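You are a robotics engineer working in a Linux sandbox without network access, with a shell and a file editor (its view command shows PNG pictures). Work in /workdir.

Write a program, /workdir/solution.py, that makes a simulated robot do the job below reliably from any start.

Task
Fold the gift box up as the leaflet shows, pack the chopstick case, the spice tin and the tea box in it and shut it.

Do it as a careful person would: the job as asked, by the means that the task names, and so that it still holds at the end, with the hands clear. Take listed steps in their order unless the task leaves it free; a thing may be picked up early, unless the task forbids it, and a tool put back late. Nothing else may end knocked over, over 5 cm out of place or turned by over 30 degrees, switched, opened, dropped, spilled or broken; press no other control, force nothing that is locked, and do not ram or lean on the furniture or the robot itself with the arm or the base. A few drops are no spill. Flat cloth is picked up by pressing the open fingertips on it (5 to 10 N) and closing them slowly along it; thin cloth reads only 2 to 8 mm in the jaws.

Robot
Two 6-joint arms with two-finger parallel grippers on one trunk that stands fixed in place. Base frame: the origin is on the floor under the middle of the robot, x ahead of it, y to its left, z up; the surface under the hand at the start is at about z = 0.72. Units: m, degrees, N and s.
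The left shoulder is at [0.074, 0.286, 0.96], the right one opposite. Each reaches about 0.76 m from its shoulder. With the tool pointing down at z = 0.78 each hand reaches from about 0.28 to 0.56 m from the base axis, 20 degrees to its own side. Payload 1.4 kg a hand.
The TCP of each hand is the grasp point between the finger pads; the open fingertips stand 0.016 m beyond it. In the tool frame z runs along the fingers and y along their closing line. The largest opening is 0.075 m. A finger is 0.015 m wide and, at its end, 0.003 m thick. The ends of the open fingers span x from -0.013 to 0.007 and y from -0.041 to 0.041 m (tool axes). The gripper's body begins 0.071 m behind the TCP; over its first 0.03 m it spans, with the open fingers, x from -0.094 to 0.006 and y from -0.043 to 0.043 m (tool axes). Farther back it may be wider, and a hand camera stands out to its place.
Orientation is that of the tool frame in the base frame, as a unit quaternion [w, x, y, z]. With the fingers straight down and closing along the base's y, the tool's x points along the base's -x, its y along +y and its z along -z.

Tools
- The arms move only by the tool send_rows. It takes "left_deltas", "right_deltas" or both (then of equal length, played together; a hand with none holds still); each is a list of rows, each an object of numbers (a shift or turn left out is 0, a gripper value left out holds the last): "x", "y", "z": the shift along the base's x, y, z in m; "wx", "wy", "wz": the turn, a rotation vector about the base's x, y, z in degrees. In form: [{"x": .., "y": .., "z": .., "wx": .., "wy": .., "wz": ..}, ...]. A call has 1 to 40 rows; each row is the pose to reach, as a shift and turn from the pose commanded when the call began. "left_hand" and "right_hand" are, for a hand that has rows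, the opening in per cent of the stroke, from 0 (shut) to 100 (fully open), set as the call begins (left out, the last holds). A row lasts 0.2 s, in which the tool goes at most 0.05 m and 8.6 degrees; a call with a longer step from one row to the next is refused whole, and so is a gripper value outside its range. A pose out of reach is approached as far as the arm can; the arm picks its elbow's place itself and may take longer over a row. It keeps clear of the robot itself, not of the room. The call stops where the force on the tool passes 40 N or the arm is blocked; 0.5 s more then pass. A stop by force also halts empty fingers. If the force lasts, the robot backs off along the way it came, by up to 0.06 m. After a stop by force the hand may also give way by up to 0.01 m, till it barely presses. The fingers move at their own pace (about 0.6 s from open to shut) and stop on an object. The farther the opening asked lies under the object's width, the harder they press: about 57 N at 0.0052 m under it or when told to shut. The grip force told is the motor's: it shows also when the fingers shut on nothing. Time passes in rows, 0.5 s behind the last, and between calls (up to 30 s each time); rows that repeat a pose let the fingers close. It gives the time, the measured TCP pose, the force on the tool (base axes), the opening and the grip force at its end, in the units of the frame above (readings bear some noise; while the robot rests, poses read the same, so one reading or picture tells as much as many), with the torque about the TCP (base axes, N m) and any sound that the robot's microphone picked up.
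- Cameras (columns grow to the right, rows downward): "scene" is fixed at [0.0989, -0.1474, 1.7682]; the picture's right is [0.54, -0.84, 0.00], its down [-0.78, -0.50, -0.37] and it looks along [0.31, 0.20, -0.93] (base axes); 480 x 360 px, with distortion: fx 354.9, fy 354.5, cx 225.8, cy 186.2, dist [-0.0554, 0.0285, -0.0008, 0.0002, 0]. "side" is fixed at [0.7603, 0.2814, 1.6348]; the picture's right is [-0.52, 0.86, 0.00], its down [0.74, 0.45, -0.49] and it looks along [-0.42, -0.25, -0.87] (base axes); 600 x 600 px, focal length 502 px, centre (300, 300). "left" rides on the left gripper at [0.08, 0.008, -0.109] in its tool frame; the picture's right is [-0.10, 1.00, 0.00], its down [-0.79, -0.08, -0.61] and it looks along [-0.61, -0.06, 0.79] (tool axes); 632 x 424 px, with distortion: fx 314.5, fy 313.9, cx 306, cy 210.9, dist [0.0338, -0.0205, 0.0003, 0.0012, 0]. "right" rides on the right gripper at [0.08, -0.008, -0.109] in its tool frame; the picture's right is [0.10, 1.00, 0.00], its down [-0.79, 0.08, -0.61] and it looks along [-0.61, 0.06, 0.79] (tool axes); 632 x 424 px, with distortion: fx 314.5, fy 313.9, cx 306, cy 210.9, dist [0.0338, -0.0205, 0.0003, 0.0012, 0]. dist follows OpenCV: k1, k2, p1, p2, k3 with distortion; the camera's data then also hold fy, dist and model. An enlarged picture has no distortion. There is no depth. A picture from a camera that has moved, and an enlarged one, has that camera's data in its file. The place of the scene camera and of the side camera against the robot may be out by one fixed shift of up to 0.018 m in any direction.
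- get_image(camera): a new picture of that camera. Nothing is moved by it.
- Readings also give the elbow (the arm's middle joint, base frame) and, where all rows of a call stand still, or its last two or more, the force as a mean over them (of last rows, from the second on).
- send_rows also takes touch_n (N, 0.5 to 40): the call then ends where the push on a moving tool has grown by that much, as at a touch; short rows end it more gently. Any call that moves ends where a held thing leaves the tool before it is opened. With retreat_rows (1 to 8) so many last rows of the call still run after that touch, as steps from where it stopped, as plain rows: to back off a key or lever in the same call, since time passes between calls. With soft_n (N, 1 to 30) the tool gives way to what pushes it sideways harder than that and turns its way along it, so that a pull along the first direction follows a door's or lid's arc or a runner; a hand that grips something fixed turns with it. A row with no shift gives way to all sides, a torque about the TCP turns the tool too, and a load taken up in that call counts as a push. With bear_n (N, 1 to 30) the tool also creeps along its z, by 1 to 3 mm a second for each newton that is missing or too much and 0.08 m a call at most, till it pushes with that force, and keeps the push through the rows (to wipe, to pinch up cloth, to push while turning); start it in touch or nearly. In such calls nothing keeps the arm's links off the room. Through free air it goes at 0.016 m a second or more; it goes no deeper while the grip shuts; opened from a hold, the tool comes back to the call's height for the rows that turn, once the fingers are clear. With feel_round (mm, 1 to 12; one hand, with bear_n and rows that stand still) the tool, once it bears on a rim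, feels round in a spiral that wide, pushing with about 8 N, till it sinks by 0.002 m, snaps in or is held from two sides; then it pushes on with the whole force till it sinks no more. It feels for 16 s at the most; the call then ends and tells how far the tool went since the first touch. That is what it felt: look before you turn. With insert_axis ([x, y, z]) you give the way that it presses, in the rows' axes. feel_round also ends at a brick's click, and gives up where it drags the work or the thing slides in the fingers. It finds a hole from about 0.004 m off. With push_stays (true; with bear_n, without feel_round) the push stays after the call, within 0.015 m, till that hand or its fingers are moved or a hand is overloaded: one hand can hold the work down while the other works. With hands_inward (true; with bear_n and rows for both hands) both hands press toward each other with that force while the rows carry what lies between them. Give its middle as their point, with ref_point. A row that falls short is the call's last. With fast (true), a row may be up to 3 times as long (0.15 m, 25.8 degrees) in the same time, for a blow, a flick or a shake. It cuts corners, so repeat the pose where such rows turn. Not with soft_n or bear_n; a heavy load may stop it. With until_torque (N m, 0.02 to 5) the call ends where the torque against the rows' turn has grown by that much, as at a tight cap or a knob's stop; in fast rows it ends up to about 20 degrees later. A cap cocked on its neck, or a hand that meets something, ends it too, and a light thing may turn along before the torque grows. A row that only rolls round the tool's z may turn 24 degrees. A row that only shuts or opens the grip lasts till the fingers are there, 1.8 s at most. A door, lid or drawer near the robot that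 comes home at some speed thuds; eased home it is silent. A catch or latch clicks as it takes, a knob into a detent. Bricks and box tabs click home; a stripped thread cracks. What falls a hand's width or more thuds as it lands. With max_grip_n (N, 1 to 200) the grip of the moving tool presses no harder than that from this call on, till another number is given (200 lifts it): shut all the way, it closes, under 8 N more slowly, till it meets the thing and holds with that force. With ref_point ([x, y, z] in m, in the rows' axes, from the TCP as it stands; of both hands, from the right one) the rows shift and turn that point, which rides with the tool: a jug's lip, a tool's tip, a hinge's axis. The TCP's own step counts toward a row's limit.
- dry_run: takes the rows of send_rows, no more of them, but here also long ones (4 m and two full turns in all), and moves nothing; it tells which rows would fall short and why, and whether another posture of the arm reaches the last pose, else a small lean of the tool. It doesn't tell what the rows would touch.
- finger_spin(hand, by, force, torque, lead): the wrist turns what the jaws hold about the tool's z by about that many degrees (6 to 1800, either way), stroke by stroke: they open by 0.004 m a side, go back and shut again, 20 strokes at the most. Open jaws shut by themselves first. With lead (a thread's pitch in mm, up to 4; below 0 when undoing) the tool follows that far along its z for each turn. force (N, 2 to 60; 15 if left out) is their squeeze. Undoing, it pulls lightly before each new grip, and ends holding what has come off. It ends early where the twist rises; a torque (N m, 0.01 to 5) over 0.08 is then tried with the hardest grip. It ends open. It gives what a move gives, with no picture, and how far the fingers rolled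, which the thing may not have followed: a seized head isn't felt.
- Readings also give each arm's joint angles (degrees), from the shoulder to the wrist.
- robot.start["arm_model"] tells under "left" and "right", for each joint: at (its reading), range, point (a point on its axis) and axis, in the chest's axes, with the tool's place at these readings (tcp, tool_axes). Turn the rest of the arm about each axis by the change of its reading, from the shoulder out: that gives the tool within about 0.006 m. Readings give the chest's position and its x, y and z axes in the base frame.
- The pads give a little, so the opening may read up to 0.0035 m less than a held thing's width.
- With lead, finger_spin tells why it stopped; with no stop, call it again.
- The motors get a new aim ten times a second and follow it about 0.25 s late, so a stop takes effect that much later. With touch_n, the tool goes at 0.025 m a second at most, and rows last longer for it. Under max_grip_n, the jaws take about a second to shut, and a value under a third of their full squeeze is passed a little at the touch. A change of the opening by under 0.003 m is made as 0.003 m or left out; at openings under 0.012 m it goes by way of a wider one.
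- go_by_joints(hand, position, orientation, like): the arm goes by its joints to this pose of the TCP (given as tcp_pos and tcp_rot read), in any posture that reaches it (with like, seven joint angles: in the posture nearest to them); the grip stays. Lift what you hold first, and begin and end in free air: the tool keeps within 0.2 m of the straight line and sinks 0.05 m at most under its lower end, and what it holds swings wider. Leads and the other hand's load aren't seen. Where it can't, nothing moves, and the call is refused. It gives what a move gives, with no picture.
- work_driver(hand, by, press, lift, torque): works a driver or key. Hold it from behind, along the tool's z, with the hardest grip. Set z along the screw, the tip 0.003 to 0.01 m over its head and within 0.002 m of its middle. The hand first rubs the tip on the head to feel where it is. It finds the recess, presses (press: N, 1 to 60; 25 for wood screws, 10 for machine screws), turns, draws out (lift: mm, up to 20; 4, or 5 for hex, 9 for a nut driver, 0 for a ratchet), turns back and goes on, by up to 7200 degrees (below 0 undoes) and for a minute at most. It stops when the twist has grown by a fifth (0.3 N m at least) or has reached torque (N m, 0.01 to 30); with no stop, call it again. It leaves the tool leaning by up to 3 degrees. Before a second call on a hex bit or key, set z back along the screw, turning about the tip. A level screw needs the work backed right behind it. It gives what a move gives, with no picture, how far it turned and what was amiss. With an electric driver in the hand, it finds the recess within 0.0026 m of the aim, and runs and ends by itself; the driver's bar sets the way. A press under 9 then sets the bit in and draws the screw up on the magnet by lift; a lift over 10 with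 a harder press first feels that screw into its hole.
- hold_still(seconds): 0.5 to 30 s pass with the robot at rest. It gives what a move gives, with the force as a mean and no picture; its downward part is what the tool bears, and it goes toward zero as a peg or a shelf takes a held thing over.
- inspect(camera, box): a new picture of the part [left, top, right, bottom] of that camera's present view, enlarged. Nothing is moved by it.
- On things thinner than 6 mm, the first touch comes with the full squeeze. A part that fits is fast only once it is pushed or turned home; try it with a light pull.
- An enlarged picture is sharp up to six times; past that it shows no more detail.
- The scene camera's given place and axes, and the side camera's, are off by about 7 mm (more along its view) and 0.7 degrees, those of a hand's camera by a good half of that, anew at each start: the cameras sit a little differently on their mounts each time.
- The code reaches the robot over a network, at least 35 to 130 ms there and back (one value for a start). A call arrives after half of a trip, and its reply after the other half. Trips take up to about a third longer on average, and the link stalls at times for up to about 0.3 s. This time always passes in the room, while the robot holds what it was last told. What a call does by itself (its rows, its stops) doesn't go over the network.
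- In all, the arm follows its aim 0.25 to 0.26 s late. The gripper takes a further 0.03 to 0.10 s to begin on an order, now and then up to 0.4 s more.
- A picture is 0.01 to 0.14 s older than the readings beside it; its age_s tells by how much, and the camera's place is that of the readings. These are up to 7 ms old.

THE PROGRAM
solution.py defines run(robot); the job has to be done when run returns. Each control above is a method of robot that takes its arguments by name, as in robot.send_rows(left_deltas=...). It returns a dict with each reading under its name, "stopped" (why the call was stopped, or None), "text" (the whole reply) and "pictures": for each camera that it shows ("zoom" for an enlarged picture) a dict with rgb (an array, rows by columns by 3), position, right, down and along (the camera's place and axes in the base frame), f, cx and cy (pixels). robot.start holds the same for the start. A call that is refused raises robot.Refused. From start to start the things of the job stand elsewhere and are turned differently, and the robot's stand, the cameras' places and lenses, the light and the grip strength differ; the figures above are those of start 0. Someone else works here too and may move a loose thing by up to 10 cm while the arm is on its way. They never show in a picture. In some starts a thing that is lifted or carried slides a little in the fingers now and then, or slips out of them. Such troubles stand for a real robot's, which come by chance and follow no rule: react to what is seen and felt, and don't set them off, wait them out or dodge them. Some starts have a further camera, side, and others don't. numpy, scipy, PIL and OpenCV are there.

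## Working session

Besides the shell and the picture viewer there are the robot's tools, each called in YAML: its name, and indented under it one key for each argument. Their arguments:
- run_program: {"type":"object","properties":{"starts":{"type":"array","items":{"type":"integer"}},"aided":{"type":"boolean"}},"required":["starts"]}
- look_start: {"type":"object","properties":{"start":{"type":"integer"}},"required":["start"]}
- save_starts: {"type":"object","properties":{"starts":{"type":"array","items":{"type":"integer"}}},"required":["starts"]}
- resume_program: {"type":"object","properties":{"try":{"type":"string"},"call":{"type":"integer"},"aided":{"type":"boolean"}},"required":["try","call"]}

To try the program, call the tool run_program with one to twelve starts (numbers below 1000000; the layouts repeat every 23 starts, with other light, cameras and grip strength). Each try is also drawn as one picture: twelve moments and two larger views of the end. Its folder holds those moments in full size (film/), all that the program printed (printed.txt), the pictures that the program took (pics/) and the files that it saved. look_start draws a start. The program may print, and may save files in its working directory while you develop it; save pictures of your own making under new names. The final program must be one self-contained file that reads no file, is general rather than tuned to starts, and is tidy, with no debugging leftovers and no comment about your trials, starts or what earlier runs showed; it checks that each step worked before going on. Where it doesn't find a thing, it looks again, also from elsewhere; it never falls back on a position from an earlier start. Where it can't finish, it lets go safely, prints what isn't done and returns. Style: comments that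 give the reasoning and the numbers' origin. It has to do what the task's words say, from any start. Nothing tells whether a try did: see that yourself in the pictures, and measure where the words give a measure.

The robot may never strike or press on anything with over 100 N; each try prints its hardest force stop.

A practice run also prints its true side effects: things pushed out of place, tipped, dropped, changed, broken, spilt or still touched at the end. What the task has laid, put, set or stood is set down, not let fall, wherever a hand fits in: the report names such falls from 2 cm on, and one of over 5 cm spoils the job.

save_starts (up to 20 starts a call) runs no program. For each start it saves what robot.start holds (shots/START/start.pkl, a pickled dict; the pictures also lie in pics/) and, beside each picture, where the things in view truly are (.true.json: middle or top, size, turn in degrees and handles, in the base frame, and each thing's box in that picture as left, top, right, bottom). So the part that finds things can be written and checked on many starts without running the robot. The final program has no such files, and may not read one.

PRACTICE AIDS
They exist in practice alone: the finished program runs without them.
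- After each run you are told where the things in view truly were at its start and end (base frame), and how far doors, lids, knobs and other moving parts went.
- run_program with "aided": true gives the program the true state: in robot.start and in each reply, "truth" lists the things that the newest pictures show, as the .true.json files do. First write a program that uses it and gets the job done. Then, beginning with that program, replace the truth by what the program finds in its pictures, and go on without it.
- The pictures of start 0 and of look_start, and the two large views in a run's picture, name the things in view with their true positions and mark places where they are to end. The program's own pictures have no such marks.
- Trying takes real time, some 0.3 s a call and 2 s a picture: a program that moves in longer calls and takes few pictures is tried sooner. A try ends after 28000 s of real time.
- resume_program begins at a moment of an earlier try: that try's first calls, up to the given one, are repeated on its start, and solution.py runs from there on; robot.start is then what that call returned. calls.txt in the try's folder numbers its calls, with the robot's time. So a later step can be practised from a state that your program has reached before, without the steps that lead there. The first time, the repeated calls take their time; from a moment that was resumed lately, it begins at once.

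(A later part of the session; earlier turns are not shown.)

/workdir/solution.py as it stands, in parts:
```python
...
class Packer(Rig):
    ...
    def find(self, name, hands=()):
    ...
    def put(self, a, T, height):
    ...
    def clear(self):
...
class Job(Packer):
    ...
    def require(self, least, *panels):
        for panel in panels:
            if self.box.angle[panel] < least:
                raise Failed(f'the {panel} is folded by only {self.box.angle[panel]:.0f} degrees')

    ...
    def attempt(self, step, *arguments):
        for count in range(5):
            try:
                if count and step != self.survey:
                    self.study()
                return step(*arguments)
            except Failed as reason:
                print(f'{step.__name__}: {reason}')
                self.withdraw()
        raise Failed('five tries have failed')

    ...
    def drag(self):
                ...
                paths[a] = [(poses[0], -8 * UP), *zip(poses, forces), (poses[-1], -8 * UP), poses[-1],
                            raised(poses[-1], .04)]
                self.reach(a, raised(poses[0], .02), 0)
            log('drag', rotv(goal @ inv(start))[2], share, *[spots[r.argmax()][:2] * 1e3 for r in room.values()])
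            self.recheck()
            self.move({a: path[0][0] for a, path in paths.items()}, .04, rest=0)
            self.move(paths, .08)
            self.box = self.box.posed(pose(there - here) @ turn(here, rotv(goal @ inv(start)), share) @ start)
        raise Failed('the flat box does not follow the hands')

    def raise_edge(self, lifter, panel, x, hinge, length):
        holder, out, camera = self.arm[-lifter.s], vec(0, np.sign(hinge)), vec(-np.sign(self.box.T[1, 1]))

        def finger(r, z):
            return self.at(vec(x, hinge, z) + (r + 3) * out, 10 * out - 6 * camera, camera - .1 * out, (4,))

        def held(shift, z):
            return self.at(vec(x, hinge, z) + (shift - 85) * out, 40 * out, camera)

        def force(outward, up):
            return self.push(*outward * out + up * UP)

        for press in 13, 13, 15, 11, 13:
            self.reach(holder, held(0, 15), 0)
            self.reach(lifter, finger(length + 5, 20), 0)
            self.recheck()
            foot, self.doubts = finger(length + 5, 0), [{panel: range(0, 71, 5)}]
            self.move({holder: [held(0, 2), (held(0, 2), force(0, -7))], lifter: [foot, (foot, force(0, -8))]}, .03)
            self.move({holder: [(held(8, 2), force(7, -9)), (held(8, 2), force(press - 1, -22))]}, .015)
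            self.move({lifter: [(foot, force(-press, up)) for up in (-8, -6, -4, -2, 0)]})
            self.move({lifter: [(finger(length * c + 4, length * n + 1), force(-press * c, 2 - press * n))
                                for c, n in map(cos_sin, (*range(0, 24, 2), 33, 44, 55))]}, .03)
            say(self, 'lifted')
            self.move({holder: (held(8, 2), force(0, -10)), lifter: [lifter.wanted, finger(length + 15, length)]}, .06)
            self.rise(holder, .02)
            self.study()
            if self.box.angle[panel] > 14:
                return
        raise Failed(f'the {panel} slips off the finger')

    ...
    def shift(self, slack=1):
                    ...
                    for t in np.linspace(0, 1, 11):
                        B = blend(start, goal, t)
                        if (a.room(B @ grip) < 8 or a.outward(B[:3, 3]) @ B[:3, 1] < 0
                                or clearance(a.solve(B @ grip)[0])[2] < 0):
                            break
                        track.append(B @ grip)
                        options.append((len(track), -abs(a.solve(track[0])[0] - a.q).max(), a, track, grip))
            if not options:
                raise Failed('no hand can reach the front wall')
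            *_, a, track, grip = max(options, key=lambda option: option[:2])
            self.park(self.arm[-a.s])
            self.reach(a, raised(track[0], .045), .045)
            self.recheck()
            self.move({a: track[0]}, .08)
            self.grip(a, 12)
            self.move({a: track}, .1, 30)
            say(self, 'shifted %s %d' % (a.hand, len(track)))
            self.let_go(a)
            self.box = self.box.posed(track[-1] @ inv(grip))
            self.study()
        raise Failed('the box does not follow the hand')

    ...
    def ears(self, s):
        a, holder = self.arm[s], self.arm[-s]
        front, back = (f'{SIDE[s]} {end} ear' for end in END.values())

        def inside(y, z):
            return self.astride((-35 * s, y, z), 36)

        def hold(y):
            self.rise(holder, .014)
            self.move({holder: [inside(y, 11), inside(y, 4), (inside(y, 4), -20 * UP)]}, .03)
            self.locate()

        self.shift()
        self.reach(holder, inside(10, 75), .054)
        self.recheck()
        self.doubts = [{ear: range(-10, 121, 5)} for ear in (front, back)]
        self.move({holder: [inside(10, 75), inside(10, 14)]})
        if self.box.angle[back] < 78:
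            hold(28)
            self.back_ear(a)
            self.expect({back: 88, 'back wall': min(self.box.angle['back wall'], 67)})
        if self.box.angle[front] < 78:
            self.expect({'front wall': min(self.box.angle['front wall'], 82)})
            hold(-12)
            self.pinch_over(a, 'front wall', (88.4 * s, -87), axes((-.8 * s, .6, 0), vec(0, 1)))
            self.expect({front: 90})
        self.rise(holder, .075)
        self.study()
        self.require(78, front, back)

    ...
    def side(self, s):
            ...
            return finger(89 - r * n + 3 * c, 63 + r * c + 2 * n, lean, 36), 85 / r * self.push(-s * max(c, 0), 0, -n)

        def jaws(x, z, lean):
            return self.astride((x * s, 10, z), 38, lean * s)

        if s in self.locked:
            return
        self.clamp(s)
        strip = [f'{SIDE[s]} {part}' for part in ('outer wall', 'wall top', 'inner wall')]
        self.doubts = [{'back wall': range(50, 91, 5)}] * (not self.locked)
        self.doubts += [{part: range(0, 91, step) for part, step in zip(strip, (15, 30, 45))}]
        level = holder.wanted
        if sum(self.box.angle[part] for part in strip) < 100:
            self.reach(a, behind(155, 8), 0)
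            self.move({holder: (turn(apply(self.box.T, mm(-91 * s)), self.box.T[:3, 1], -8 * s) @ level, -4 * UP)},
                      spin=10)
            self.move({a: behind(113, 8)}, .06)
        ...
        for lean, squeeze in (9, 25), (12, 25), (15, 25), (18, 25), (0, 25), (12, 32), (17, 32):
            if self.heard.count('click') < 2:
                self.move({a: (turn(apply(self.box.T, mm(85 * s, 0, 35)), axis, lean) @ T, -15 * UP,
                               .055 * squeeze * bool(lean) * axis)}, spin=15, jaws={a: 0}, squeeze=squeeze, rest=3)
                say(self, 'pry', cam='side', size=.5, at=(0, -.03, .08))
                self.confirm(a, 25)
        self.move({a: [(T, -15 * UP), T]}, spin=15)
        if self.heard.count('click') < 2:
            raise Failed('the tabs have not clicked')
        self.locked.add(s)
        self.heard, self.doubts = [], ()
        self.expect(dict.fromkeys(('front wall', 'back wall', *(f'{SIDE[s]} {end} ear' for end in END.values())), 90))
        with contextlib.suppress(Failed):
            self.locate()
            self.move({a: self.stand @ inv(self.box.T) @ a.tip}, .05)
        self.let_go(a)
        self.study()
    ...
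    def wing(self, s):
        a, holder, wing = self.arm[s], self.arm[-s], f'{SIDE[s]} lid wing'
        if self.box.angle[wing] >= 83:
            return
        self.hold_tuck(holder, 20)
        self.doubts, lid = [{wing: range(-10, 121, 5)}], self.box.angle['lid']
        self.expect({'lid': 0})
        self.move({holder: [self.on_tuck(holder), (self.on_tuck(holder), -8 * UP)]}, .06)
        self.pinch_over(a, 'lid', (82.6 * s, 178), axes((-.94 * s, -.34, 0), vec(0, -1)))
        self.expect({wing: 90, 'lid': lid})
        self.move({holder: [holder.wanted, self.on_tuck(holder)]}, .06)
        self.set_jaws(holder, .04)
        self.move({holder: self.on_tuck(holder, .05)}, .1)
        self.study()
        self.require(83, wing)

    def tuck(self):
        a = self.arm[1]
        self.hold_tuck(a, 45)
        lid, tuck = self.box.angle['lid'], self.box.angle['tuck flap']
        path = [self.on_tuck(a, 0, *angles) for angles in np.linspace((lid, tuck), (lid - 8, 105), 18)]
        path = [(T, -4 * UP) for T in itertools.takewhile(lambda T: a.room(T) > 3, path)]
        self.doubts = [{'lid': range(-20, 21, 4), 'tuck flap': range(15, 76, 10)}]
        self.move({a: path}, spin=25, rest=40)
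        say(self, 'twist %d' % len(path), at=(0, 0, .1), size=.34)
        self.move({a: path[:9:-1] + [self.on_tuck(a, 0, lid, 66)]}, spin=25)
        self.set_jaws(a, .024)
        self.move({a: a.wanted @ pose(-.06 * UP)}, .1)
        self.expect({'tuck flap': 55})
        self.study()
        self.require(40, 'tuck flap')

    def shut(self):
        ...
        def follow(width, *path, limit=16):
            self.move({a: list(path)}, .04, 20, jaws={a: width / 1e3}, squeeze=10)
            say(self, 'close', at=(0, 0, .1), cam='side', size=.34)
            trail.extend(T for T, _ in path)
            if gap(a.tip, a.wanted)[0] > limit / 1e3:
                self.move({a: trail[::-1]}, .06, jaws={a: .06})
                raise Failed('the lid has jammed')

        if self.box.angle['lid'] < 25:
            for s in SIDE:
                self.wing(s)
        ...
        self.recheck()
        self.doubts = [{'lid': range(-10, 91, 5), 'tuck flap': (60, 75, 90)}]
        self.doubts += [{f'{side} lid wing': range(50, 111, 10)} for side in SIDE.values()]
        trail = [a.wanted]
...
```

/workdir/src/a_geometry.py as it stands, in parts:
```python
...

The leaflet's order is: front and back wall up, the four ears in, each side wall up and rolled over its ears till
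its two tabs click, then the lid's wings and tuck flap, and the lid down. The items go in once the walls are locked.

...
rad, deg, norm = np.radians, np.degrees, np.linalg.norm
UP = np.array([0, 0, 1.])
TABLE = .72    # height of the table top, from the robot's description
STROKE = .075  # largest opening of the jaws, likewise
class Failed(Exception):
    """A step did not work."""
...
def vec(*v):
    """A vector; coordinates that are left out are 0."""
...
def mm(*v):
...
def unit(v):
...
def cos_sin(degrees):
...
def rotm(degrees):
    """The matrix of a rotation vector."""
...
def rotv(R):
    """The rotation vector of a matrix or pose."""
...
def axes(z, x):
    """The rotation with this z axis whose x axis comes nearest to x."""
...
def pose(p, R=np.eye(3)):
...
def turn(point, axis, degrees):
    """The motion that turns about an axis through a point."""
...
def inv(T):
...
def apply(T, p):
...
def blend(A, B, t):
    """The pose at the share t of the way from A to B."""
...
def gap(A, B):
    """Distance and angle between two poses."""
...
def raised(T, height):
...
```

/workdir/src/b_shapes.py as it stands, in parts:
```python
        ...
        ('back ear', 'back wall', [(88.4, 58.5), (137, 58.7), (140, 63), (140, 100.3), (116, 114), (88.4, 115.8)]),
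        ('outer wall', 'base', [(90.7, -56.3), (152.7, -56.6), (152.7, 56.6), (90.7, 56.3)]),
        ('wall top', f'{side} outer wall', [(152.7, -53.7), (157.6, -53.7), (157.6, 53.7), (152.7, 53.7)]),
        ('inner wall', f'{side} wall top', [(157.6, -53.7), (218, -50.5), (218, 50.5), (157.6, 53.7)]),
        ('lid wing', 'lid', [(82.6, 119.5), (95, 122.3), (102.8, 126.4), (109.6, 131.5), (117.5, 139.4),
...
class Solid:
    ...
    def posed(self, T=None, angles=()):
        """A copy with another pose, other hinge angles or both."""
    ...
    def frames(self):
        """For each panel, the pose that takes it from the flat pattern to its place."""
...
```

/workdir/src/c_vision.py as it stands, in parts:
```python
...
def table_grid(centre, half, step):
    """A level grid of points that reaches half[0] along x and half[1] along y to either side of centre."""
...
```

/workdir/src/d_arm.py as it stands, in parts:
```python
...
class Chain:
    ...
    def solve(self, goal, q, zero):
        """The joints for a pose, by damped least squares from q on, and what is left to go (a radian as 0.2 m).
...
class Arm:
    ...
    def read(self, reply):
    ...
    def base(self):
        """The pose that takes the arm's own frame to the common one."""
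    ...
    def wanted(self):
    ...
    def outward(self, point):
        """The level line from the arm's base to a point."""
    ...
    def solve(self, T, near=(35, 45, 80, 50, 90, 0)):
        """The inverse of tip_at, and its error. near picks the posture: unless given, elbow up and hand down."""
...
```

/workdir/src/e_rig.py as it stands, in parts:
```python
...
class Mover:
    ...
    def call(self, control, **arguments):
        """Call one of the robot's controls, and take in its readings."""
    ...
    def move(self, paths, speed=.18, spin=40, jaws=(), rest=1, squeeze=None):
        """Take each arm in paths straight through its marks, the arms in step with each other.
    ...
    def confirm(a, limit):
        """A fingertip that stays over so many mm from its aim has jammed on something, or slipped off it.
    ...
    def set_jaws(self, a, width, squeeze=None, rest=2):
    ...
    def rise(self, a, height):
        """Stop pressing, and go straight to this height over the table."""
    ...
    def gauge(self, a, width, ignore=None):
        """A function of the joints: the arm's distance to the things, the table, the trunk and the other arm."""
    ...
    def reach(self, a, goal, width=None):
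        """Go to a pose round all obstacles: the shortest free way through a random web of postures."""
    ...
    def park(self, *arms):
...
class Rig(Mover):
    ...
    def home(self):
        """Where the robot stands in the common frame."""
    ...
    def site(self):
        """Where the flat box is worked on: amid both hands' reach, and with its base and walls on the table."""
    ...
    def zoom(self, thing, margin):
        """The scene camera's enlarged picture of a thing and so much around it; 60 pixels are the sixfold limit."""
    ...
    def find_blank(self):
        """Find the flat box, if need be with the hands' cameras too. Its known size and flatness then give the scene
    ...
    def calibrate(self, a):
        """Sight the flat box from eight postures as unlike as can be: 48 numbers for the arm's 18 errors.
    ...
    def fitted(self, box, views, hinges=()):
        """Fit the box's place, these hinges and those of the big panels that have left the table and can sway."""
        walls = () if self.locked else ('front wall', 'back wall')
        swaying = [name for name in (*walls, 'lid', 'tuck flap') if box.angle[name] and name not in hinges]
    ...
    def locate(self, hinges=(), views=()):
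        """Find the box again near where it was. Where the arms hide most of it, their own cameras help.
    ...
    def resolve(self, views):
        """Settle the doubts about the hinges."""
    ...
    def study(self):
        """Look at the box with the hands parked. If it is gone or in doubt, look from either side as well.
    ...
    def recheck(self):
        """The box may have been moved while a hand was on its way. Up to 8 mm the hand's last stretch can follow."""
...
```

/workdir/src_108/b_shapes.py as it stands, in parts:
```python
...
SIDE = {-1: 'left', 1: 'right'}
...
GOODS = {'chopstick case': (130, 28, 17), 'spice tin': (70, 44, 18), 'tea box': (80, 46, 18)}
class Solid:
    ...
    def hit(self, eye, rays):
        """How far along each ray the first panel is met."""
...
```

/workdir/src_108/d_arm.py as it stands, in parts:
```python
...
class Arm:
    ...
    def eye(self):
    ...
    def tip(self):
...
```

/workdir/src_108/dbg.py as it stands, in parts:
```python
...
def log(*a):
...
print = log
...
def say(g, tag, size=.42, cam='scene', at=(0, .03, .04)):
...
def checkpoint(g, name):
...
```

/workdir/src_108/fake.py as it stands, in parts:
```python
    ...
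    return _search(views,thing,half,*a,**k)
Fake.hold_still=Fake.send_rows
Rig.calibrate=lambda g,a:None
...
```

```bash
cd /workdir; cat > src/g_job.py <<'EOF'


# ------------------------------------------------------------------------------------- the flat box and its end walls

class Creaser(Packer):
    """Lays the flat box between the hands and folds up its front and back wall.

    Let go at once, a crease keeps .44 of its fold; held for some seconds, .55. It begins to yield at 14 degrees, and
    from there on resists with about 0.08 N m. The card holds on the table with .45 of the force that presses it down,
    and on a fingertip with .65.
    """

    def at(self, p, lean, camera, pad=(0,)):
        """The hand's pose with its fingertips, or the point pad of their frame, at p in the box's frame.

        The wrist leans from upright by lean toward the box's x and y, and the hand's camera is on the side given.
        """
        z = rotm(np.cross(vec(*lean), UP)) @ -UP
        return self.box.T @ pose(mm(*p), axes(z, vec(*camera))) @ pose(-mm(*pad))

    def push(self, *force):
        """A vector of the box's frame in the common one."""
        return self.box.T[:3, :3] @ vec(*force)

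    def expect(self, angles):
        """Note how panels should stand now, for keeping clear of them and as the next look's first guess."""
        self.box = self.box.posed(angles=angles)

    def require(self, least, *panels):
        for panel in panels:
            if self.box.angle[panel] < least:
                raise Failed(f'the {panel} is folded by only {self.box.angle[panel]:.0f} degrees')

    def survey(self):
        """Find the things and calibrate the arms. An item that doesn't show yet is looked for again later."""
        self.find_blank()
        for name in GOODS:
            with contextlib.suppress(Failed):
                self.find(name)
        for a in self.both:
            self.calibrate(a)

    @staticmethod
    def presser(a, p):
        """A hand that presses on p. It leans only where its reach needs that: pushed tip first, a leaning hand jams."""
        out = a.outward(p)
        lean = np.interp(norm(out), (.38, .5), (0, .3)) * unit(out) + (0, .1 * a.s, 0)
        return pose(p, axes(lean - UP, vec(0, -a.s)))

    def drag(self):
        """Slide the flat box to the site with its lid to one side, so that each hand has one end of it.

        Under one fingertip it would swivel, so both hands press on it, with 8 N each. Each takes the spot of the card
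        whose track stays deepest in its reach; where there is none, the turn is split over several pulls.
        """
        self.clear()
        s = np.sign(self.box.T[1, 1])
        goal, flat = pose(self.site + mm(0, -35 * s), axes(UP, vec(s))), self.box.posed(np.eye(4))
        spots = table_grid(mm(0, 80, 2), (.2, .18), .02).reshape(-1, 3)
        for angle in range(0, 360, 45):  # keep the spots with 13 mm of flat card all round
            spots = spots[abs(flat.hit(UP, spots + .013 * vec(*cos_sin(angle)) - UP) - 1) < .002]
        for _ in range(8):
            self.study()
            now = self.box.T
            # Raising an edge shifts the box a little, which is no reason to drag it again.
            if np.less(gap(now, goal), (.03, 9) if flat.angle['tuck flap'] > 14 else (.015, 5)).all():
                return
            here, there = (apply(T, mm(0, 45)) for T in (now, goal))  # the middle of the card's area
            spin = rotv(goal @ inv(now))
            for share in 1, .75, .5, .3, float(norm(there - here) < .015):
                stages = [pose((there - here) * t) @ turn(here, spin, share * t) @ now for t in np.linspace(0, 1, 7)]
                tracks, room = np.array([apply(T, spots) for T in stages]), {}
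                for a in self.both:
                    # An upright hand works from .19 to .5 m before its base and up to .21 m toward the other arm.
                    out = a.outward(tracks)
                    room[a] = np.min([.21 - out[..., 1] * a.s, out[..., 0] - .19, .5 - norm(out, axis=2),
                                      tracks[..., 0] - self.bounds[0] - .03], (0, 1))
                if min(map(max, room.values())) > 0:
                    break
            paths = {}
            for a in self.both:
                track = tracks[:, room[a].argmax()]
                poses = [self.presser(a, p) for p in track]
                ways = np.gradient(track, axis=0)
                forces = 8 * (.45 * ways / (norm(ways, axis=1, keepdims=True) + 3e-4) - UP)
                paths[a] = [(poses[0], -8 * UP), *zip(poses, forces), (poses[-1], -8 * UP), poses[-1],
                            raised(poses[-1], .04)]
                self.reach(a, raised(poses[0], .02), 0)
            log('drag', spin[2], share, *[spots[r.argmax()][:2] * 1e3 for r in room.values()])
            self.recheck()
            self.move({a: path[0][0] for a, path in paths.items()}, .04, rest=0)
            self.move(paths, .08)
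            self.box = self.box.posed(stages[-1])
        raise Failed('the flat box does not follow the hands')

    def raise_edge(self, lifter, panel, x, hinge, length):
        """Bend an end panel up till it stays off the table. Its hinge lies at y = hinge; the hands work at x.

        No finger gets under flat card. So the lifter sets its shut fingers on the table 5 mm beyond the edge, and
        the holder slides the box against them. Pressed toward the hinge with some 13 N, the edge then goes up with
        the finger by friction, which leaves a good margin over the 3.5 N that it takes to break the crease.
        """
        holder, out, camera = self.arm[-lifter.s], vec(0, np.sign(hinge)), vec(-np.sign(self.box.T[1, 1]))

        def finger(r, z):
            """It is tipped so that one corner of its round outer side is lowest, and meets the edge first."""
            return self.at(vec(x, hinge, z) + (r + 3) * out, 10 * out - 6 * camera, camera - .1 * out, (4,))

        def held(shift, z):
            """85 mm behind the hinge and leaning, the holder keeps clear of the other hand."""
            return self.at(vec(x, hinge, z) + (shift - 85) * out, 40 * out, camera)

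        def force(outward, up):
            return self.push(*outward * out + up * UP)

        for press in 13, 13, 15, 11, 13:
            self.reach(holder, held(0, 15), 0)
            self.reach(lifter, finger(length + 5, 20), 0)
            self.recheck()
            foot, self.doubts = finger(length + 5, 0), [{panel: range(0, 71, 5)}]
            self.move({holder: [held(0, 2), (held(0, 2), force(0, -7))], lifter: [foot, (foot, force(0, -8))]}, .03)
            # The holder has to answer the lifter's whole push; 22 N down keep it from slipping on the card.
            self.move({holder: [(held(8, 2), force(7, -9)), (held(8, 2), force(press - 1, -22))]}, .015)
            self.move({lifter: [(foot, force(-press, up)) for up in (-8, -6, -4, -2, 0)]})
            self.move({lifter: [(finger(length * c + 4, length * n + 1), force(-press * c, 2 - press * n))
                                for c, n in map(cos_sin, (*range(0, 24, 2), 33, 44, 55))]}, .03)
            say(self, 'lifted')
            self.move({holder: (held(8, 2), force(0, -10)), lifter: [lifter.wanted, finger(length + 15, length)]}, .06)
            self.rise(holder, .02)
            self.study()
            if self.box.angle[panel] > 14:
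                return
        raise Failed(f'the {panel} slips off the finger')

    def edges(self):
        """Bring the box to the site and raise both its ends; the front wall is taken beside its thumb notch."""
        self.drag()
        s = np.sign(self.box.T[1, 1])
        if self.box.angle['tuck flap'] < 14:
            self.raise_edge(self.arm[-s], 'tuck flap', 0, 227.6, 55.2)
        if self.box.angle['front wall'] < 14:
            self.raise_edge(self.arm[s], 'front wall', 28 * s, -56, 61.6)

    def walls(self):
        """Fold the front and the back wall over to 145 degrees; beyond that their ears wedge on the flat sides.

        One hand pins the base while the other folds the front wall. That hand then stays on it and holds the box.
        """
        if self.box.angle['back wall'] < 45:
            self.edges()
        s = np.sign(self.box.T[1, 1])
        front, back = self.arm[s], self.arm[-s]

        def finger(y, z, lean):
            return self.at((20 * s, y, z), (0, lean), (-s,), (-2,))

        def behind(w, r, angle, lean=45):
            """The fingertip under the front (w = -1) or back wall, r from its hinge, as it stands at this angle."""
            c, n = cos_sin(angle)
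            return finger(w * (56 + r * c + 4 * n), r * n - 4 * c, -w * np.interp(angle, (95, 130), (lean, 36)))

        self.reach(back, finger(29, 15, -40), 0)
        self.reach(front, finger(-140, 40, 45), 0)
        self.recheck()
        self.doubts = [{'back wall': range(0, 101, 10), 'lid': range(-5, 66, 10)}, {'front wall': range(0, 81, 10)}]
        self.move({back: [finger(29, 2, -40), (finger(29, 2, -40), -10 * UP)]}, .03)
        self.move({front: [behind(-1, 80, 8), behind(-1, 52, 12)] + [behind(-1, 50, d) for d in range(25, 146, 20)]
                   + [(behind(-1, 50, 145), -7 * UP)]}, .08)
        self.rise(back, .072)
        if self.box.angle['tuck flap'] > 31:  # the finger would slip off so steep a flap: press it flatter
            self.move({back: finger(205, 50, -20)})
            self.move({back: [finger(245, 38, -20), finger(270, 4, -20)]}, .06, rest=10)
        # Lifted by the tuck flap, the lid and the back wall rise as one, since the farthest crease bears the most.
        self.move({back: finger(310, 50, -55)})
        self.move({back: [behind(1, 250, 2.6, 55), behind(1, 202, 3, 55), behind(1, 196, 6, 55)]}, .08)
        self.move({back: [behind(1, 196, d) for d in range(15, 121, 15)]}, .12, rest=12)
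        say(self, 'arc')
        # Now it stays high enough for the finger to go round to the wall itself, without brushing along the lid.
        self.move({back: [behind(1, 196, d) for d in range(105, 44, -15)] + [behind(1, 130, 25, 66)]})
        self.move({back: behind(1, 50, 42, 66)}, .08)
        say(self, 'low')
        self.move({back: [behind(1, 50, 55, 55)] + [(behind(1, 50, d), self.push(0, *cos_sin(d + 90)) * 3)
                                                    for d in range(70, 146, 15)] + [(behind(1, 50, 145), -7 * UP)],
                   front: [(front.wanted, self.push(0, force, -7)) for force in (0, 2, 3, 3, 3, 2, 1, 0)]}, .06)
        say(self, 'over')
        self.call('hold_still', seconds=12)  # a crease sets with a time constant of 3 s
        for a, w, y in (back, 1, 180), (front, -1, -110):
            self.move({a: [behind(w, 50, d) for d in range(145, 84, -15)] + [finger(y, 65, -45 * w)]}, .08)
        self.expect({'front wall': 88, 'back wall': 78, 'lid': -4})
        self.study()
        self.require(65, 'front wall', 'back wall')


# ------------------------------------------------------------------------------------------------ the ears and sides

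class Folder(Creaser):
    """Folds the ears in and rolls the side walls over them."""

    @property
    def stand(self):
        """The box's pose from here on: lid away from the robot, wholly on the table, and far enough out for the
        hands to lean toward the trunk."""
        return pose((max(self.bounds[0] + .08, self.home[0] + .405), *self.site[1:]), rotm(-90 * UP))

    def astride(self, p, pitch, lean=0):
        """A hand that closes along the box's x. Pitched by 34 degrees or more, its wrist's motor clears the lid."""
        return self.at(p, (lean,), (0, -1)) @ turn(vec(0), vec(0, 1), -pitch)

    def let_go(self, a):
        """Take the force off before opening, or the hand would drop as the jaws let go."""
        self.move({a: a.wanted})
        self.set_jaws(a, .03)
        self.rise(a, .085)

    def shift(self, slack=1):
        """Bring the box to its stand, if it isn't there, by the front wall: with whichever grip gets the farthest."""
        goal = self.stand
        for _ in range(5):
            if np.less(gap(self.box.T, goal), (.015 * slack, 4 * slack)).all():
                return
            options, now = [], self.box.T
            for a in self.both:
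                clearance = self.gauge(a, 0)
                for side in -1, 1:
                    grip, track = inv(now) @ self.at((25 * side, -56, 42), (0,), (side,)), []
                    for t in np.linspace(0, 1, 11):
                        B = blend(now, goal, t)
                        # The way ends at a joint's limit, where the arm would reach over the lid, or at the trunk.
                        if (a.room(B @ grip) < 8 or a.outward(B[:3, 3]) @ B[:3, 1] < 0
                                or clearance(a.solve(B @ grip)[0])[2] < 0):
                            break
                        track.append(B @ grip)
                        options.append((len(track), -abs(a.solve(track[0])[0] - a.q).max(), a, track, grip))
            if not options:
                raise Failed('no hand can reach the front wall')
            *_, a, track, grip = max(options, key=lambda option: option[:2])
            self.park(self.arm[-a.s])
            self.reach(a, raised(track[0], .045), .045)
            self.recheck()
            self.move({a: track[0]}, .08)
            self.grip(a, 12)
            self.move({a: track}, .1, 30)
            say(self, 'shifted %s %d' % (a.hand, len(track)))
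            self.let_go(a)
            self.box = self.box.posed(track[-1] @ inv(grip))
            self.study()
        raise Failed('the box does not follow the hand')

    def pinch_over(self, a, panel, hinge, attitude):
        """Fold the flap whose hinge lies at this point of an upright panel onto that panel's inside.

        One finger sweeps it round, 35 mm from the hinge, while the other passes behind the panel; 52 mm between them
        let that one clear the crease. Then the jaws close, so that the panel isn't pushed over. From 165 degrees,
        held for 2 s, the flap springs back to 90.
        """
        frame, holder = self.box.frames()[panel], self.arm[-a.s]

        def behind(angle, width, r=35, force=0):
            c, n = cos_sin(angle)
            p = mm(*hinge) + mm(a.s * (r * c + 2 * n), 0, r * n - 2 * c - width / 2)
            return frame @ pose(p, attitude), force * frame[:3, :3] @ (-a.s * n, 0, max(c, 0))

        self.reach(a, behind(-22, 52, 70)[0], .052)
        self.move({a: [behind(-32, 52, 44), behind(0, 52, 38)]
                   + [behind(d, 52, force=2) for d in (25, 50, 75, 95, 115)]}, .06)
        say(self, 'round', at=(0, .05, .08))
        self.confirm(a, 12)
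        self.move({holder: (holder.wanted, -8 * UP)}, rest=0)
        for d in 132, 148, 165:
            opening = 35 * cos_sin(d)[1] + 2
            self.move({a: behind(d, opening, force=2)}, .08, jaws={a: opening / 1e3}, squeeze=200, rest=10 * (d == 165))
        say(self, 'pinch', at=(0, .05, .08))
        self.move({a: behind(140, 28)}, .1, jaws={a: .028}, rest=0)
        self.move({a: [behind(115, 45), behind(90, 45), behind(50, 45, 50)]}, .08, jaws={a: .045})

    def back_ear(self, a):
        """Push a back ear over to 160 degrees with shut fingers. The lid's wing above it leaves no room to pinch it,
        so the hand comes in low from the side, and swings toward the front as the ear goes round."""
        s, wall = a.s, self.box.frames()['back wall']

        def behind(angle, r=35):
            (c, n), t = cos_sin(angle), np.interp(angle, (40, 160), (0, 1))
            way = vec(*cos_sin(20 * t)) * (-s, 1, 0)
            return pose(apply(wall, mm(s * (88.4 + r * c + 4 * n), 90 - 18 * t, r * n - 5 * c - 3)),
                        rotm(self.push(10)) @ self.at((0,), (57 - 9 * t) * way, -way)[:3, :3])

        back = pose(self.push(0, .025))
        self.reach(a, back @ behind(0, 75), 0)
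        self.move({a: [back @ behind(0, 41), behind(0, 39)] + [behind(d) for d in range(20, 81, 20)]}, .06)
        say(self, 'half')
        self.confirm(a, 15)
        self.move({a: [behind(d) for d in range(100, 161, 20)]}, .08, rest=15)
        say(self, 'ear')
        self.move({a: [behind(135), behind(110), behind(85), behind(30, 90)]}, .08)

    def ears(self, s):
        """Fold in both ears of one side.

        The other hand stands on the base with open fingers and 20 N, so that the box can't spin. It stands close to
        the ear's wall as a backstop: if that wall leans in, the ear digs into the card under it.
        """
        a, holder = self.arm[s], self.arm[-s]
        front, back = (f'{SIDE[s]} {end} ear' for end in ENDS)

        def inside(y, z):
            return self.astride((-35 * s, y, z), 36)

        def hold(y):
            self.rise(holder, .014)
            self.move({holder: [inside(y, 11), inside(y, 4), (inside(y, 4), -20 * UP)]}, .03)
            self.locate()

        self.shift()
        self.reach(holder, inside(10, 75), .054)
        self.recheck()
        self.doubts = [{ear: range(-10, 121, 5)} for ear in (front, back)]
        self.move({holder: [inside(10, 75), inside(10, 14)]})
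        if self.box.angle[back] < 78:
            hold(28)
            self.back_ear(a)
            self.expect({back: 88, 'back wall': min(self.box.angle['back wall'], 67)})  # that push bends the wall out
        if self.box.angle[front] < 78:
            self.expect({'front wall': min(self.box.angle['front wall'], 82)})  # and so does the backstop
            hold(-12)
            self.pinch_over(a, 'front wall', (88.4 * s, -87), axes((-.8 * s, .6, 0), vec(0, 1)))
            self.expect({front: 90})
        self.rise(holder, .075)
        self.study()
        self.require(78, front, back)

    def clamp(self, s):
        """Have the other hand grip the box's far end, with the front and the back wall upright.

        While these lean out, their ears stand too high for a side wall to roll over them. So the free hand prods
        them upright, the back wall by the lid's wing, and the grip on both far ears keeps them so.
        """
        a, holder = self.arm[s], self.arm[-s]

        def end(z):
            return self.astride((-88.4 * s, 12, z), 36)

        def prod(x, y, z):
            return self.at((x * s, y, z), (-55 * s,), (s,))

        self.shift()
        self.reach(holder, end(78), .04)
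        self.recheck()
        self.move({holder: [end(78), end(14)]}, .1)
        self.move({holder: [end(5), (end(3), -10 * UP)]}, .03, jaws={holder: .025})
        if -s in self.locked:  # a finished side holds the walls upright by itself
            self.move({holder: end(7)})
            self.grip(holder, 45)
            self.locate()
            return
        self.reach(a, prod(66, -95, 40), 0)
        self.move({a: [prod(66, -60, 40), prod(66, -85, 40)]}, .05)
        wing = apply(self.box.posed(np.eye(4)).frames()['lid'], mm(0, 210)) * 1e3
        self.reach(a, prod(116, wing[1] + 25, 85))
        self.move({a: [prod(116, 115, 100), prod(116, 90, 100)]}, .06)
        say(self, 'prod', cam='side')
        # Pressing harder would drag the back wall past upright, and the wing would then block the side wall.
        self.move({holder: (end(4), -2 * UP)})
        self.grip(holder, 45)
        say(self, 'gripped', cam='side')
        self.move({a: [prod(116, 105, 100), prod(160, 105, 100)]})
        self.expect({'front wall': 87, 'back wall': 87})
        say(self, 'clamped')
        self.doubts = [{'back wall': range(50, 91, 5)}]
        self.resolve([self.zoom(self.box, .08)])
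        self.require(78, 'back wall')

    def roll(self, s, strip):
        """Raise a side wall's strip of three panels, and roll it over the ears till its end hangs in the box.

        The jaws open by 36 mm on the way: the outer finger then backs the outer wall while the inner one folds.
        """
        a, holder = self.arm[s], self.arm[-s]

        def finger(x, z, lean, width=0, y=-3):
            """The inner fingertip at x from the box's middle."""
            return self.astride((x * s, y, z), 35 + y / 3, -lean * s) @ pose(mm(0, -s * width / 2))

        def behind(r, angle, width=0):
            """Under the straight strip, r from its foot."""
            c, n = cos_sin(angle)
            return finger(90.7 + r * c + 4 * n, r * n - 4 * c, 45, width)

        def over(angle, lean):
            """On the inner wall as it turns about the ears' top edge, with the force that its crease needs."""
            (c, n), r = cos_sin(angle), np.interp(angle, (60, 120), (24, 31))
            return finger(89 - r * n + 3 * c, 63 + r * c + 2 * n, lean, 36), 85 / r * self.push(-s * max(c, 0), 0, -n)

        level = holder.wanted
        if sum(self.box.angle[part] for part in strip) < 100:
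            # The holder tips the box by 8 degrees, which lifts the strip enough for the finger to get under it.
            self.reach(a, behind(155, 8), 0)
            self.move({holder: (turn(apply(self.box.T, mm(-91 * s)), self.box.T[:3, 1], -8 * s) @ level, -4 * UP)},
                      spin=10)
            self.move({a: behind(113, 8)}, .06)
            self.move({holder: (level, -12 * UP), a: behind(113, 12)}, spin=10)
            self.move({a: [behind(113, 20), behind(113, 30), behind(113, 40)]}, .06)
            self.move({a: behind(113, 45, 36)}, jaws={a: .036}, squeeze=200, rest=2)
            say(self, 'under')
            self.move({a: [behind(*m, 36) for m in ((108, 60), (94, 75), (87, 85), (86, 92))]}, .08)
            approach = [over(25, 45)]
        else:  # it is half rolled already
            self.move({holder: (level, -12 * UP)})
            self.reach(a, finger(138, 64, 45, 36), .036)
            approach = [finger(115, 66, 45, 36), finger(88, 74, 45, 36)]
        say(self, 'up')
        self.move({a: approach + [over(45, 45), over(65, 42), over(80, 33)]}, .03)
        say(self, 'open')
        self.confirm(a, 15)
        self.move({a: [over(98, 22), over(115, 14)]}, .03, rest=0)
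        self.move({a: (finger(61, 38, 14, 30, 10), -UP)}, .03, jaws={a: .03}, squeeze=200)
        say(self, 'in')
        self.confirm(a, 18)

    def lock(self, s):
        """Squeeze the rolled wall together, and work its two tabs into their slots till both have clicked.

        Squeezing alone leaves the tabs standing on the base. Leaning the shut jaws toward the box's middle drags the
        inner wall down, for which the fingertips have to begin some 14 mm above the base.
        """
        a = self.arm[s]
        self.move({a: (self.astride((78 * s, 10, 14), 38, 3 * s), -.5 * UP)}, .04)
        say(self, 'narrow', cam='side', size=.5, at=(0, -.03, .08))
        self.confirm(a, 15)
        self.move({a: self.astride((89 * s, 10, 14), 38, 6 * s)}, .03, jaws={a: 0}, squeeze=30, rest=6)
        say(self, 'shut', cam='side', size=.5, at=(0, -.03, .08))
        self.confirm(a, 21)
        T, pivot, axis = self.astride((88.4 * s, 12, 8), 38), apply(self.box.T, mm(85 * s, 0, 35)), self.push(0, -s)
        for lean, squeeze in (9, 25), (12, 25), (15, 25), (18, 25), (0, 25), (12, 32), (17, 32):
            if self.heard.count('click') < 2:
                torque = .055 * squeeze * axis * bool(lean)  # leaning pries the jaws apart over the wall's height
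                self.move({a: (turn(pivot, axis, lean) @ T, -15 * UP, torque)}, spin=15, jaws={a: 0}, squeeze=squeeze,
                          rest=3)
                say(self, 'pry', cam='side', size=.5, at=(0, -.03, .08))
                self.confirm(a, 25)
        self.move({a: [(T, -15 * UP), T]}, spin=15)
        if self.heard.count('click') < 2:
            raise Failed('the tabs have not clicked')

    def side(self, s):
        """Make one side wall."""
        if s in self.locked:
            return
        a, holder = self.arm[s], self.arm[-s]
        strip = [f'{SIDE[s]} {part}' for part in ('outer wall', 'wall top', 'inner wall')]
        self.clamp(s)
        self.doubts = [] if self.locked else [{'back wall': range(50, 91, 5)}]
        self.doubts.append({part: range(0, 91, step) for part, step in zip(strip, (15, 30, 45))})
        self.roll(s, strip)
        self.let_go(holder)  # the box has to be free to follow the squeeze, or the arms would strain against each other
        self.park(holder)
        self.expect(dict.fromkeys(strip, 90))
        self.lock(s)
        self.locked.add(s)
        self.heard, self.doubts = [], []
        self.expect(dict.fromkeys([name for end in ENDS for name in (f'{end} wall', f'{SIDE[s]} {end} ear')], 90))
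        with contextlib.suppress(Failed):  # while the box is in the hand, put it back on its stand
            self.locate()
            self.move({a: self.stand @ inv(self.box.T) @ a.tip}, .05)
        self.let_go(a)
        self.study()


# ----------------------------------------------------------------------------------------------------------- the lid

class Closer(Folder):
    """Folds the lid's wings and tuck flap, and shuts it."""

    def on_tuck(self, a, back=0, angles=()):
        """A grip on the tuck flap's corner, or so far short of it, as it is or with these angles of lid and flap."""
        frame = self.box.posed(angles=zip(('lid', 'tuck flap'), angles)).frames()['tuck flap']
        return frame @ pose(mm(48 * a.s, 262, CARD / 2), axes((-.8 * a.s, -.6, 0), vec(0, 1))) @ pose(-back * UP)

    def hold_tuck(self, a, squeeze):
        self.shift(1 if a.room(self.on_tuck(a)) > 5 else .5)
        self.reach(a, self.on_tuck(a, .05), .05)
        self.recheck()
        self.move({a: [self.on_tuck(a, .05), self.on_tuck(a)]}, .08)
        self.grip(a, squeeze)

    def wing(self, s):
        """Fold a wing to 83 degrees or more, from where it passes inside the side wall.

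        The other hand presses down on the tuck flap. It sets the lid upright first, or the box would slide away.
        """
        a, holder, wing = self.arm[s], self.arm[-s], f'{SIDE[s]} lid wing'
        if self.box.angle[wing] >= 83:
            return
        self.hold_tuck(holder, 20)
        self.doubts, lid = [{wing: range(-10, 121, 5)}], self.box.angle['lid']
        self.expect({'lid': 0})
        self.move({holder: [self.on_tuck(holder), (self.on_tuck(holder), -8 * UP)]}, .06)
        self.pinch_over(a, 'lid', (82.6 * s, 178), axes((-.94 * s, -.34, 0), vec(0, -1)))
        self.expect({wing: 90, 'lid': lid})
        self.move({holder: [holder.wanted, self.on_tuck(holder)]}, .06)
        self.set_jaws(holder, .04)
        self.move({holder: self.on_tuck(holder, .05)}, .1)
        self.study()
        self.require(83, wing)

    def tuck(self):
        """Twist the tuck flap to 105 degrees for 8 s. It springs back to 55, where a finger can press it from above,
        and keeps enough spring to hold the shut lid against the front wall."""
        a = self.arm[1]
        self.hold_tuck(a, 45)
        lid, tuck = self.box.angle['lid'], self.box.angle['tuck flap']
        path = [self.on_tuck(a, 0, angles) for angles in np.linspace((lid, tuck), (lid - 8, 105), 18)]
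        path = [(T, -4 * UP) for T in itertools.takewhile(lambda T: a.room(T) > 3, path)]
        self.doubts = [{'lid': range(-20, 21, 4), 'tuck flap': range(15, 76, 10)}]
        self.move({a: path}, spin=25, rest=40)
        say(self, 'twist %d' % len(path), at=(0, 0, .1), size=.34)
        self.move({a: path[:9:-1] + [self.on_tuck(a, 0, (lid, 66))]}, spin=25)
        self.set_jaws(a, .024)
        self.move({a: a.wanted @ pose(-.06 * UP)}, .1)
        self.expect({'tuck flap': 55})
        self.study()
        self.require(40, 'tuck flap')

    def shut(self):
        """Shut the lid with one open hand astride the ridge between it and the tuck flap.

        The flap's edge passes inside the front wall only if it is folded by 106 to 135 degrees. So the front finger
        folds it to 115, and the rear finger carries the lid to 65 degrees, where the flap has entered. That finger
        then presses the lid home, and stays for the crease to set.
        """
        a = self.arm[1]

        def touch(panel, r, angles, pitch, pad, force):
            """One fingertip on the panel, r beyond the ridge."""
            R = rotm(pitch * self.box.T[:3, 0]) @ self.at((0,), (-35,), (1,))[:3, :3]
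            p = apply(self.box.posed(angles=zip(('lid', 'tuck flap'), angles)).frames()[panel], mm(0, 227.6 + r))
            return pose(p, R) @ pose(-mm(2, pad)), -force * UP

        def face(lid, tuck, width, force):
            return touch('tuck flap', 36, (lid, tuck), max(lid - 33, (100 - tuck) / 6, 0), width / 2 + 1, force)

        def top(lid, pitch, width, force):
            return touch('lid', -35, (lid,), pitch, -width / 2, force)

        def follow(width, *path, limit=16):
            """If a wing or the flap lands on a rim, the hand falls behind; it then backs out the way it came."""
            self.move({a: list(path)}, .04, 20, jaws={a: width / 1e3}, squeeze=10)
            say(self, 'close', at=(0, 0, .1), cam='side', size=.34)
            trail.extend(T for T, _ in path)
            if gap(a.tip, a.wanted)[0] > limit / 1e3:
                self.move({a: trail[::-1]}, .06, jaws={a: .06})
                raise Failed('the lid has jammed')

        if self.box.angle['lid'] < 25:
            for s in SIDE:  # a jam may have bent a wing out again
                self.wing(s)
            self.shift(3 if self.box.angle['lid'] > 0 else 1)
        tilt, fold = self.box.angle['lid'], self.box.angle['tuck flap']
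        self.reach(a, (face(tilt, fold - 25, 56, 0) if tilt < 70 else top(60, 0, 48, 0))[0], .056)
        self.recheck()
        self.doubts = [{'lid': range(-10, 91, 5), 'tuck flap': (60, 75, 90)}]
        self.doubts += [{f'{side} lid wing': range(50, 111, 10)} for side in SIDE.values()]
        trail = [a.wanted]
        if tilt < 70:
            ridge = min(tilt + 4, 45)
            follow(56, *(face(*m) for m in np.linspace((tilt, fold, 56, 0), (ridge, 112, 56, 2), 8)))
            follow(47, face(ridge, 113, 47, 1.5))
            for part in np.split(np.r_[ridge, ridge + 1, np.linspace(ridge + 2, 65, 9)], (6, 8)):
                follow(38, *(face(angle, 115, 38, 1.5) for angle in part))
            follow(38, top(70, 20, 38, 2), top(74, 0, 38, 2), limit=22)
        self.expect({'lid': 90, 'tuck flap': 90})
        follow(48, top(80, 0, 48, 3), top(86, 0, 48, 4), top(92, 0, 48, 6), limit=22)
        self.call('hold_still', seconds=10)
        self.move({a: [a.wanted, raised(a.wanted, .05)]}, .05)
        self.study()
        self.require(84, 'lid')


# ----------------------------------------------------------------------------------------------------------- the job

class Job(Closer):
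    """Takes a step again when it has failed."""

    def withdraw(self):
        """Let go safely and park, first the hand that moved last, while the other still holds the box.

        A load is set down where it was taken, and never let fall from more than 4 cm. As any of these moves may be
        stopped in its turn, they are repeated.
        """
        anyway = contextlib.suppress(Failed)
        for _ in range(4):
            for a in sorted(self.both, key=lambda arm: arm not in self.moving):
                if a.parked:
                    continue
                with anyway:
                    self.move({a: a.tip})
                    if a.laden:
                        self.put(a, a.source, .025)
                if a.laden and a.tip[2, 3] > TABLE + .04:
                    continue
                a.load = None
                with anyway:
                    self.set_jaws(a, STROKE if a.width > .0005 else .012, rest=6)
                with anyway:
                    self.move({a: raised(a.wanted, .03) @ pose(-.03 * UP)}, .08)
                    self.rise(a, max(.13, a.wanted[2, 3] - TABLE))
            for a in self.both:
                with anyway:
                    self.park(a)

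    def attempt(self, step, *arguments):
        """Up to five goes at a step, each from the state in which the box is then seen. Tells whether one worked."""
        for count in range(5):
            try:
                if count and step != self.survey:
                    self.study()
                step(*arguments)
                return True
            except Failed as reason:
                print(f'{step.__name__}: {reason}')
                self.withdraw()
        return False
EOF
cat > src/h_run.py <<'EOF'


def run(robot):
    job = Job(robot)
    steps = [('find the things', job.survey),
             ('raise the ends of the flat box', job.edges),
             ('fold up the front and the back wall', job.walls),
             *((f'fold in the {SIDE[s]} ears', job.ears, s) for s in (-1, 1)),
             *((f'roll in the {SIDE[s]} side wall', job.side, s) for s in (1, -1)),
             *((f'pack the {name}', job.pack, name) for name in job.PLACES),
             *((f'fold the {SIDE[s]} wing', job.wing, s) for s in (1, -1)),
             ('fold the tuck flap', job.tuck),
             ('shut the lid', job.shut)]
    try:
        while steps and job.attempt(*steps[0][1:]):
            checkpoint(job, steps[0])
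            del steps[0]
    finally:
        job.withdraw()
        print('Not done: ' + '; '.join(step[0] for step in steps) if steps else 'The box is folded, packed and shut.')
EOF
awk 'length>120{print FILENAME": "FNR": "length}' src/[a-h]_*.py; grep -n '^# ---' src/[a-h]_*.py | awk -F: '{print length($3)}' | sort | uniq -c
python3 - <<'EOF'
import numpy as np
exec(open('/workdir/src/a_geometry.py').read())
z = rotm(np.cross(vec(40,0), UP)) @ -UP; print(z)
EOF
```

```text
      9 117
      1 118
[ 0.64278761  0.         -0.76604444]
```

```bash
cd /workdir; python3 - <<'EOF'
import re,glob
p='/workdir/src/g_job.py'; s=open(p).read()
old="The wrist leans from upright by lean toward the box's x and y, and the hand's camera is on the side given."
new="The fingers point down, but by lean toward the box's x and y, and the hand's camera is on the side given."
assert old in s; open(p,'w').write(s.replace(old,new))
p='/workdir/src/h_run.py'; s=open(p).read(); open(p,'w').write(s.replace("            checkpoint(job, steps[0])\n",""))
for p in glob.glob('/workdir/src/[a-h]_*.py'):
    s=open(p).read(); s=re.sub(r'(?m)^# -{5,} (.*)$',lambda m:'# '+'-'*(117-len(m[1]))+' '+m[1],s); open(p,'w').write(s)
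p='/workdir/src/mk'; s=open(p).read(); open(p,'w').write(s.replace("else 'g.attempt(","else 'assert g.attempt("))
EOF
cat > src/fin <<'EOF'
#!/usr/bin/env python3
# builds the clean final solution.py
import glob,re,ast
parts=[''.join(l for l in open(f) if not l.strip().startswith(('say(','log(','checkpoint('))).strip('\n') for f in sorted(glob.glob('/workdir/src/[a-h]_*.py'))]
s='\n\n\n'.join(parts)+'\n'; ast.parse(s); open('/workdir/solution.py','w').write(s)
print(s.count('\n'),'lines; longest',max(map(len,s.split('\n'))))
EOF
chmod +x src/fin; src/fin; python3 -m pyflakes solution.py 2>&1 | head; grep -n -i -E 'trial|\btries\b|\bruns?\b|\bstarts?\b|debug|earlier' solution.py | head -30
src/mk; (src/f 4 & src/f 8 & src/f 17; wait) 2>&1 | tail; src/cmp src_108 | sed -n '/G.rise/,$p' | tail -n +1 | cut -c1-150 | grep -A100 'G.let_go\|G.withdraw' | head -150 | wc
```

```text
1810 lines; longest 120
python3.13: No module named pyflakes
477:    def __init__(self, start, hand):
478:        model, chest = start['arm_model'][hand], np.array(start['chest position'])
502:        zero shifts the joints' ranges; a joint that runs into its limit is taken out of the step.
546:    def __init__(self, start, s):
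548:        self.chain = Chain(start, self.hand)
551:        self.read(start)
553:        self.mount = inv(self.tcp @ TIP) @ View(start['pictures'][self.hand]).T
659:        self.arm = {s: Arm(robot.start, s) for s in SIDE}
841:        self.scene = View(robot.start['pictures']['scene'])
1794:def run(robot):
CHECKPOINT shut 453 t=0 01:29:16 cpu 120 /tmp/f17
CHECKPOINT shut 455 t=0 01:29:23 cpu 127 /tmp/f4
CHECKPOINT shut 470 t=0 01:29:25 cpu 128 /tmp/f8
    101     556    3833
```

```bash
cd /workdir; src/cmp src_108 | sed -n '/== G.withdraw/,$p' | grep -v '^.say' | cut -c1-170 | awk '/^== /{skip=($2=="G.side"||$2=="G.roll"||$2=="G.lock"||$2=="run"||$2=="G.withdraw")} !skip' | head -90
```

```text
== G.attempt
-return step(*arguments)
+step(*arguments)
+return True
-raise Failed('five tries have failed')
+return False
== G.survey
-def survey(self):
-self.find_blank()
-for name in GOODS:
-with contextlib.suppress(Failed):
-self.find(name)
-for a in self.both:
-self.calibrate(a)
== G.presser
-def presser(self, a, p):
-out = a.outward(p)
-lean = np.interp(norm(out), (0.38, 0.5), (0, 0.3)) * unit(out) + (0, 0.1 * a.s, 0)
-return pose(p, axes(lean - UP, vec(0, -a.s)))
== G.drag
-def drag(self):
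-self.clear()
-s = np.sign(self.box.T[1, 1])
-goal, flat = (pose(self.site + mm(0, -35 * s), axes(UP, vec(s))), self.box.posed(np.eye(4)))
-spots = table_grid(mm(0, 80, 2), (0.2, 0.18), 0.02).reshape(-1, 3)
-for angle in range(0, 360, 45):
-spots = spots[abs(flat.hit(UP, spots + 0.013 * vec(*cos_sin(angle)) - UP) - 1) < 0.002]
-for _ in range(8):
-self.study()
-start = self.box.T
-if np.less(gap(start, goal), (0.03, 9) if flat.angle['tuck flap'] > 14 else (0.015, 5)).all():
-return
-here, there = (apply(T, mm(0, 45)) for T in (start, goal))
-for share in (1, 0.75, 0.5, 0.3, float(norm(there - here) < 0.015)):
-tracks = np.array([apply(pose((there - here) * t) @ turn(here, rotv(goal @ inv(start)), share * t) @ start, spots) for t in np.linspace(0, 1, 7)])
-room = {}
-for a in self.both:
-out = a.outward(tracks)
-room[a] = np.min([0.21 - out[..., 1] * a.s, out[..., 0] - 0.19, 0.5 - norm(out, axis=2), tracks[..., 0] - self.bounds[0] - 0.03], (0, 1))
-if min(map(max, room.values())) > 0:
-break
-paths = {}
-for a in self.both:
-track = tracks[:, room[a].argmax()]
-poses = [self.presser(a, p) for p in track]
-ways = np.gradient(track, axis=0)
-forces = 8 * (0.45 * ways / (norm(ways, axis=1, keepdims=True) + 0.0003) - UP)
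-paths[a] = [(poses[0], -8 * UP), *zip(poses, forces), (poses[-1], -8 * UP), poses[-1], raised(poses[-1], 0.04)]
-self.reach(a, raised(poses[0], 0.02), 0)
-log('drag', rotv(goal @ inv(start))[2], share, *[spots[r.argmax()][:2] * 1000.0 for r in room.values()])
-self.recheck()
-self.move({a: path[0][0] for a, path in paths.items()}, 0.04, rest=0)
-self.move(paths, 0.08)
-self.box = self.box.posed(pose(there - here) @ turn(here, rotv(goal @ inv(start)), share) @ start)
-raise Failed('the flat box does not follow the hands')
== G.raise_edge
-def raise_edge(self, lifter, panel, x, hinge, length):
-holder, out, camera = (self.arm[-lifter.s], vec(0, np.sign(hinge)), vec(-np.sign(self.box.T[1, 1])))
-
-def finger(r, z):
-return self.at(vec(x, hinge, z) + (r + 3) * out, 10 * out - 6 * camera, camera - 0.1 * out, (4,))
-
-def held(shift, z):
-return self.at(vec(x, hinge, z) + (shift - 85) * out, 40 * out, camera)
-
-def force(outward, up):
-return self.push(*outward * out + up * UP)
-for press in (13, 13, 15, 11, 13):
-self.reach(holder, held(0, 15), 0)
-self.reach(lifter, finger(length + 5, 20), 0)
-self.recheck()
-foot, self.doubts = (finger(length + 5, 0), [{panel: range(0, 71, 5)}])
-self.move({holder: [held(0, 2), (held(0, 2), force(0, -7))], lifter: [foot, (foot, force(0, -8))]}, 0.03)
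-self.move({holder: [(held(8, 2), force(7, -9)), (held(8, 2), force(press - 1, -22))]}, 0.015)
-self.move({lifter: [(foot, force(-press, up)) for up in (-8, -6, -4, -2, 0)]})
-self.move({lifter: [(finger(length * c + 4, length * n + 1), force(-press * c, 2 - press * n)) for c, n in map(cos_sin, (*range(0, 24, 2), 33, 44, 55))]}, 0.03)
-self.move({holder: (held(8, 2), force(0, -10)), lifter: [lifter.wanted, finger(length + 15, length)]}, 0.06)
-self.rise(holder, 0.02)
-self.study()
-if self.box.angle[panel] > 14:
-return
-raise Failed(f'the {panel} slips off the finger')
== G.edges
-def edges(self):
-self.drag()
-s = np.sign(self.box.T[1, 1])
-if self.box.angle['tuck flap'] < 14:
-self.raise_edge(self.arm[-s], 'tuck flap', 0, 227.6, 55.2)
-if self.box.angle['front wall'] < 14:
-self.raise_edge(self.arm[s], 'front wall', 28 * s, -56, 61.6)
```

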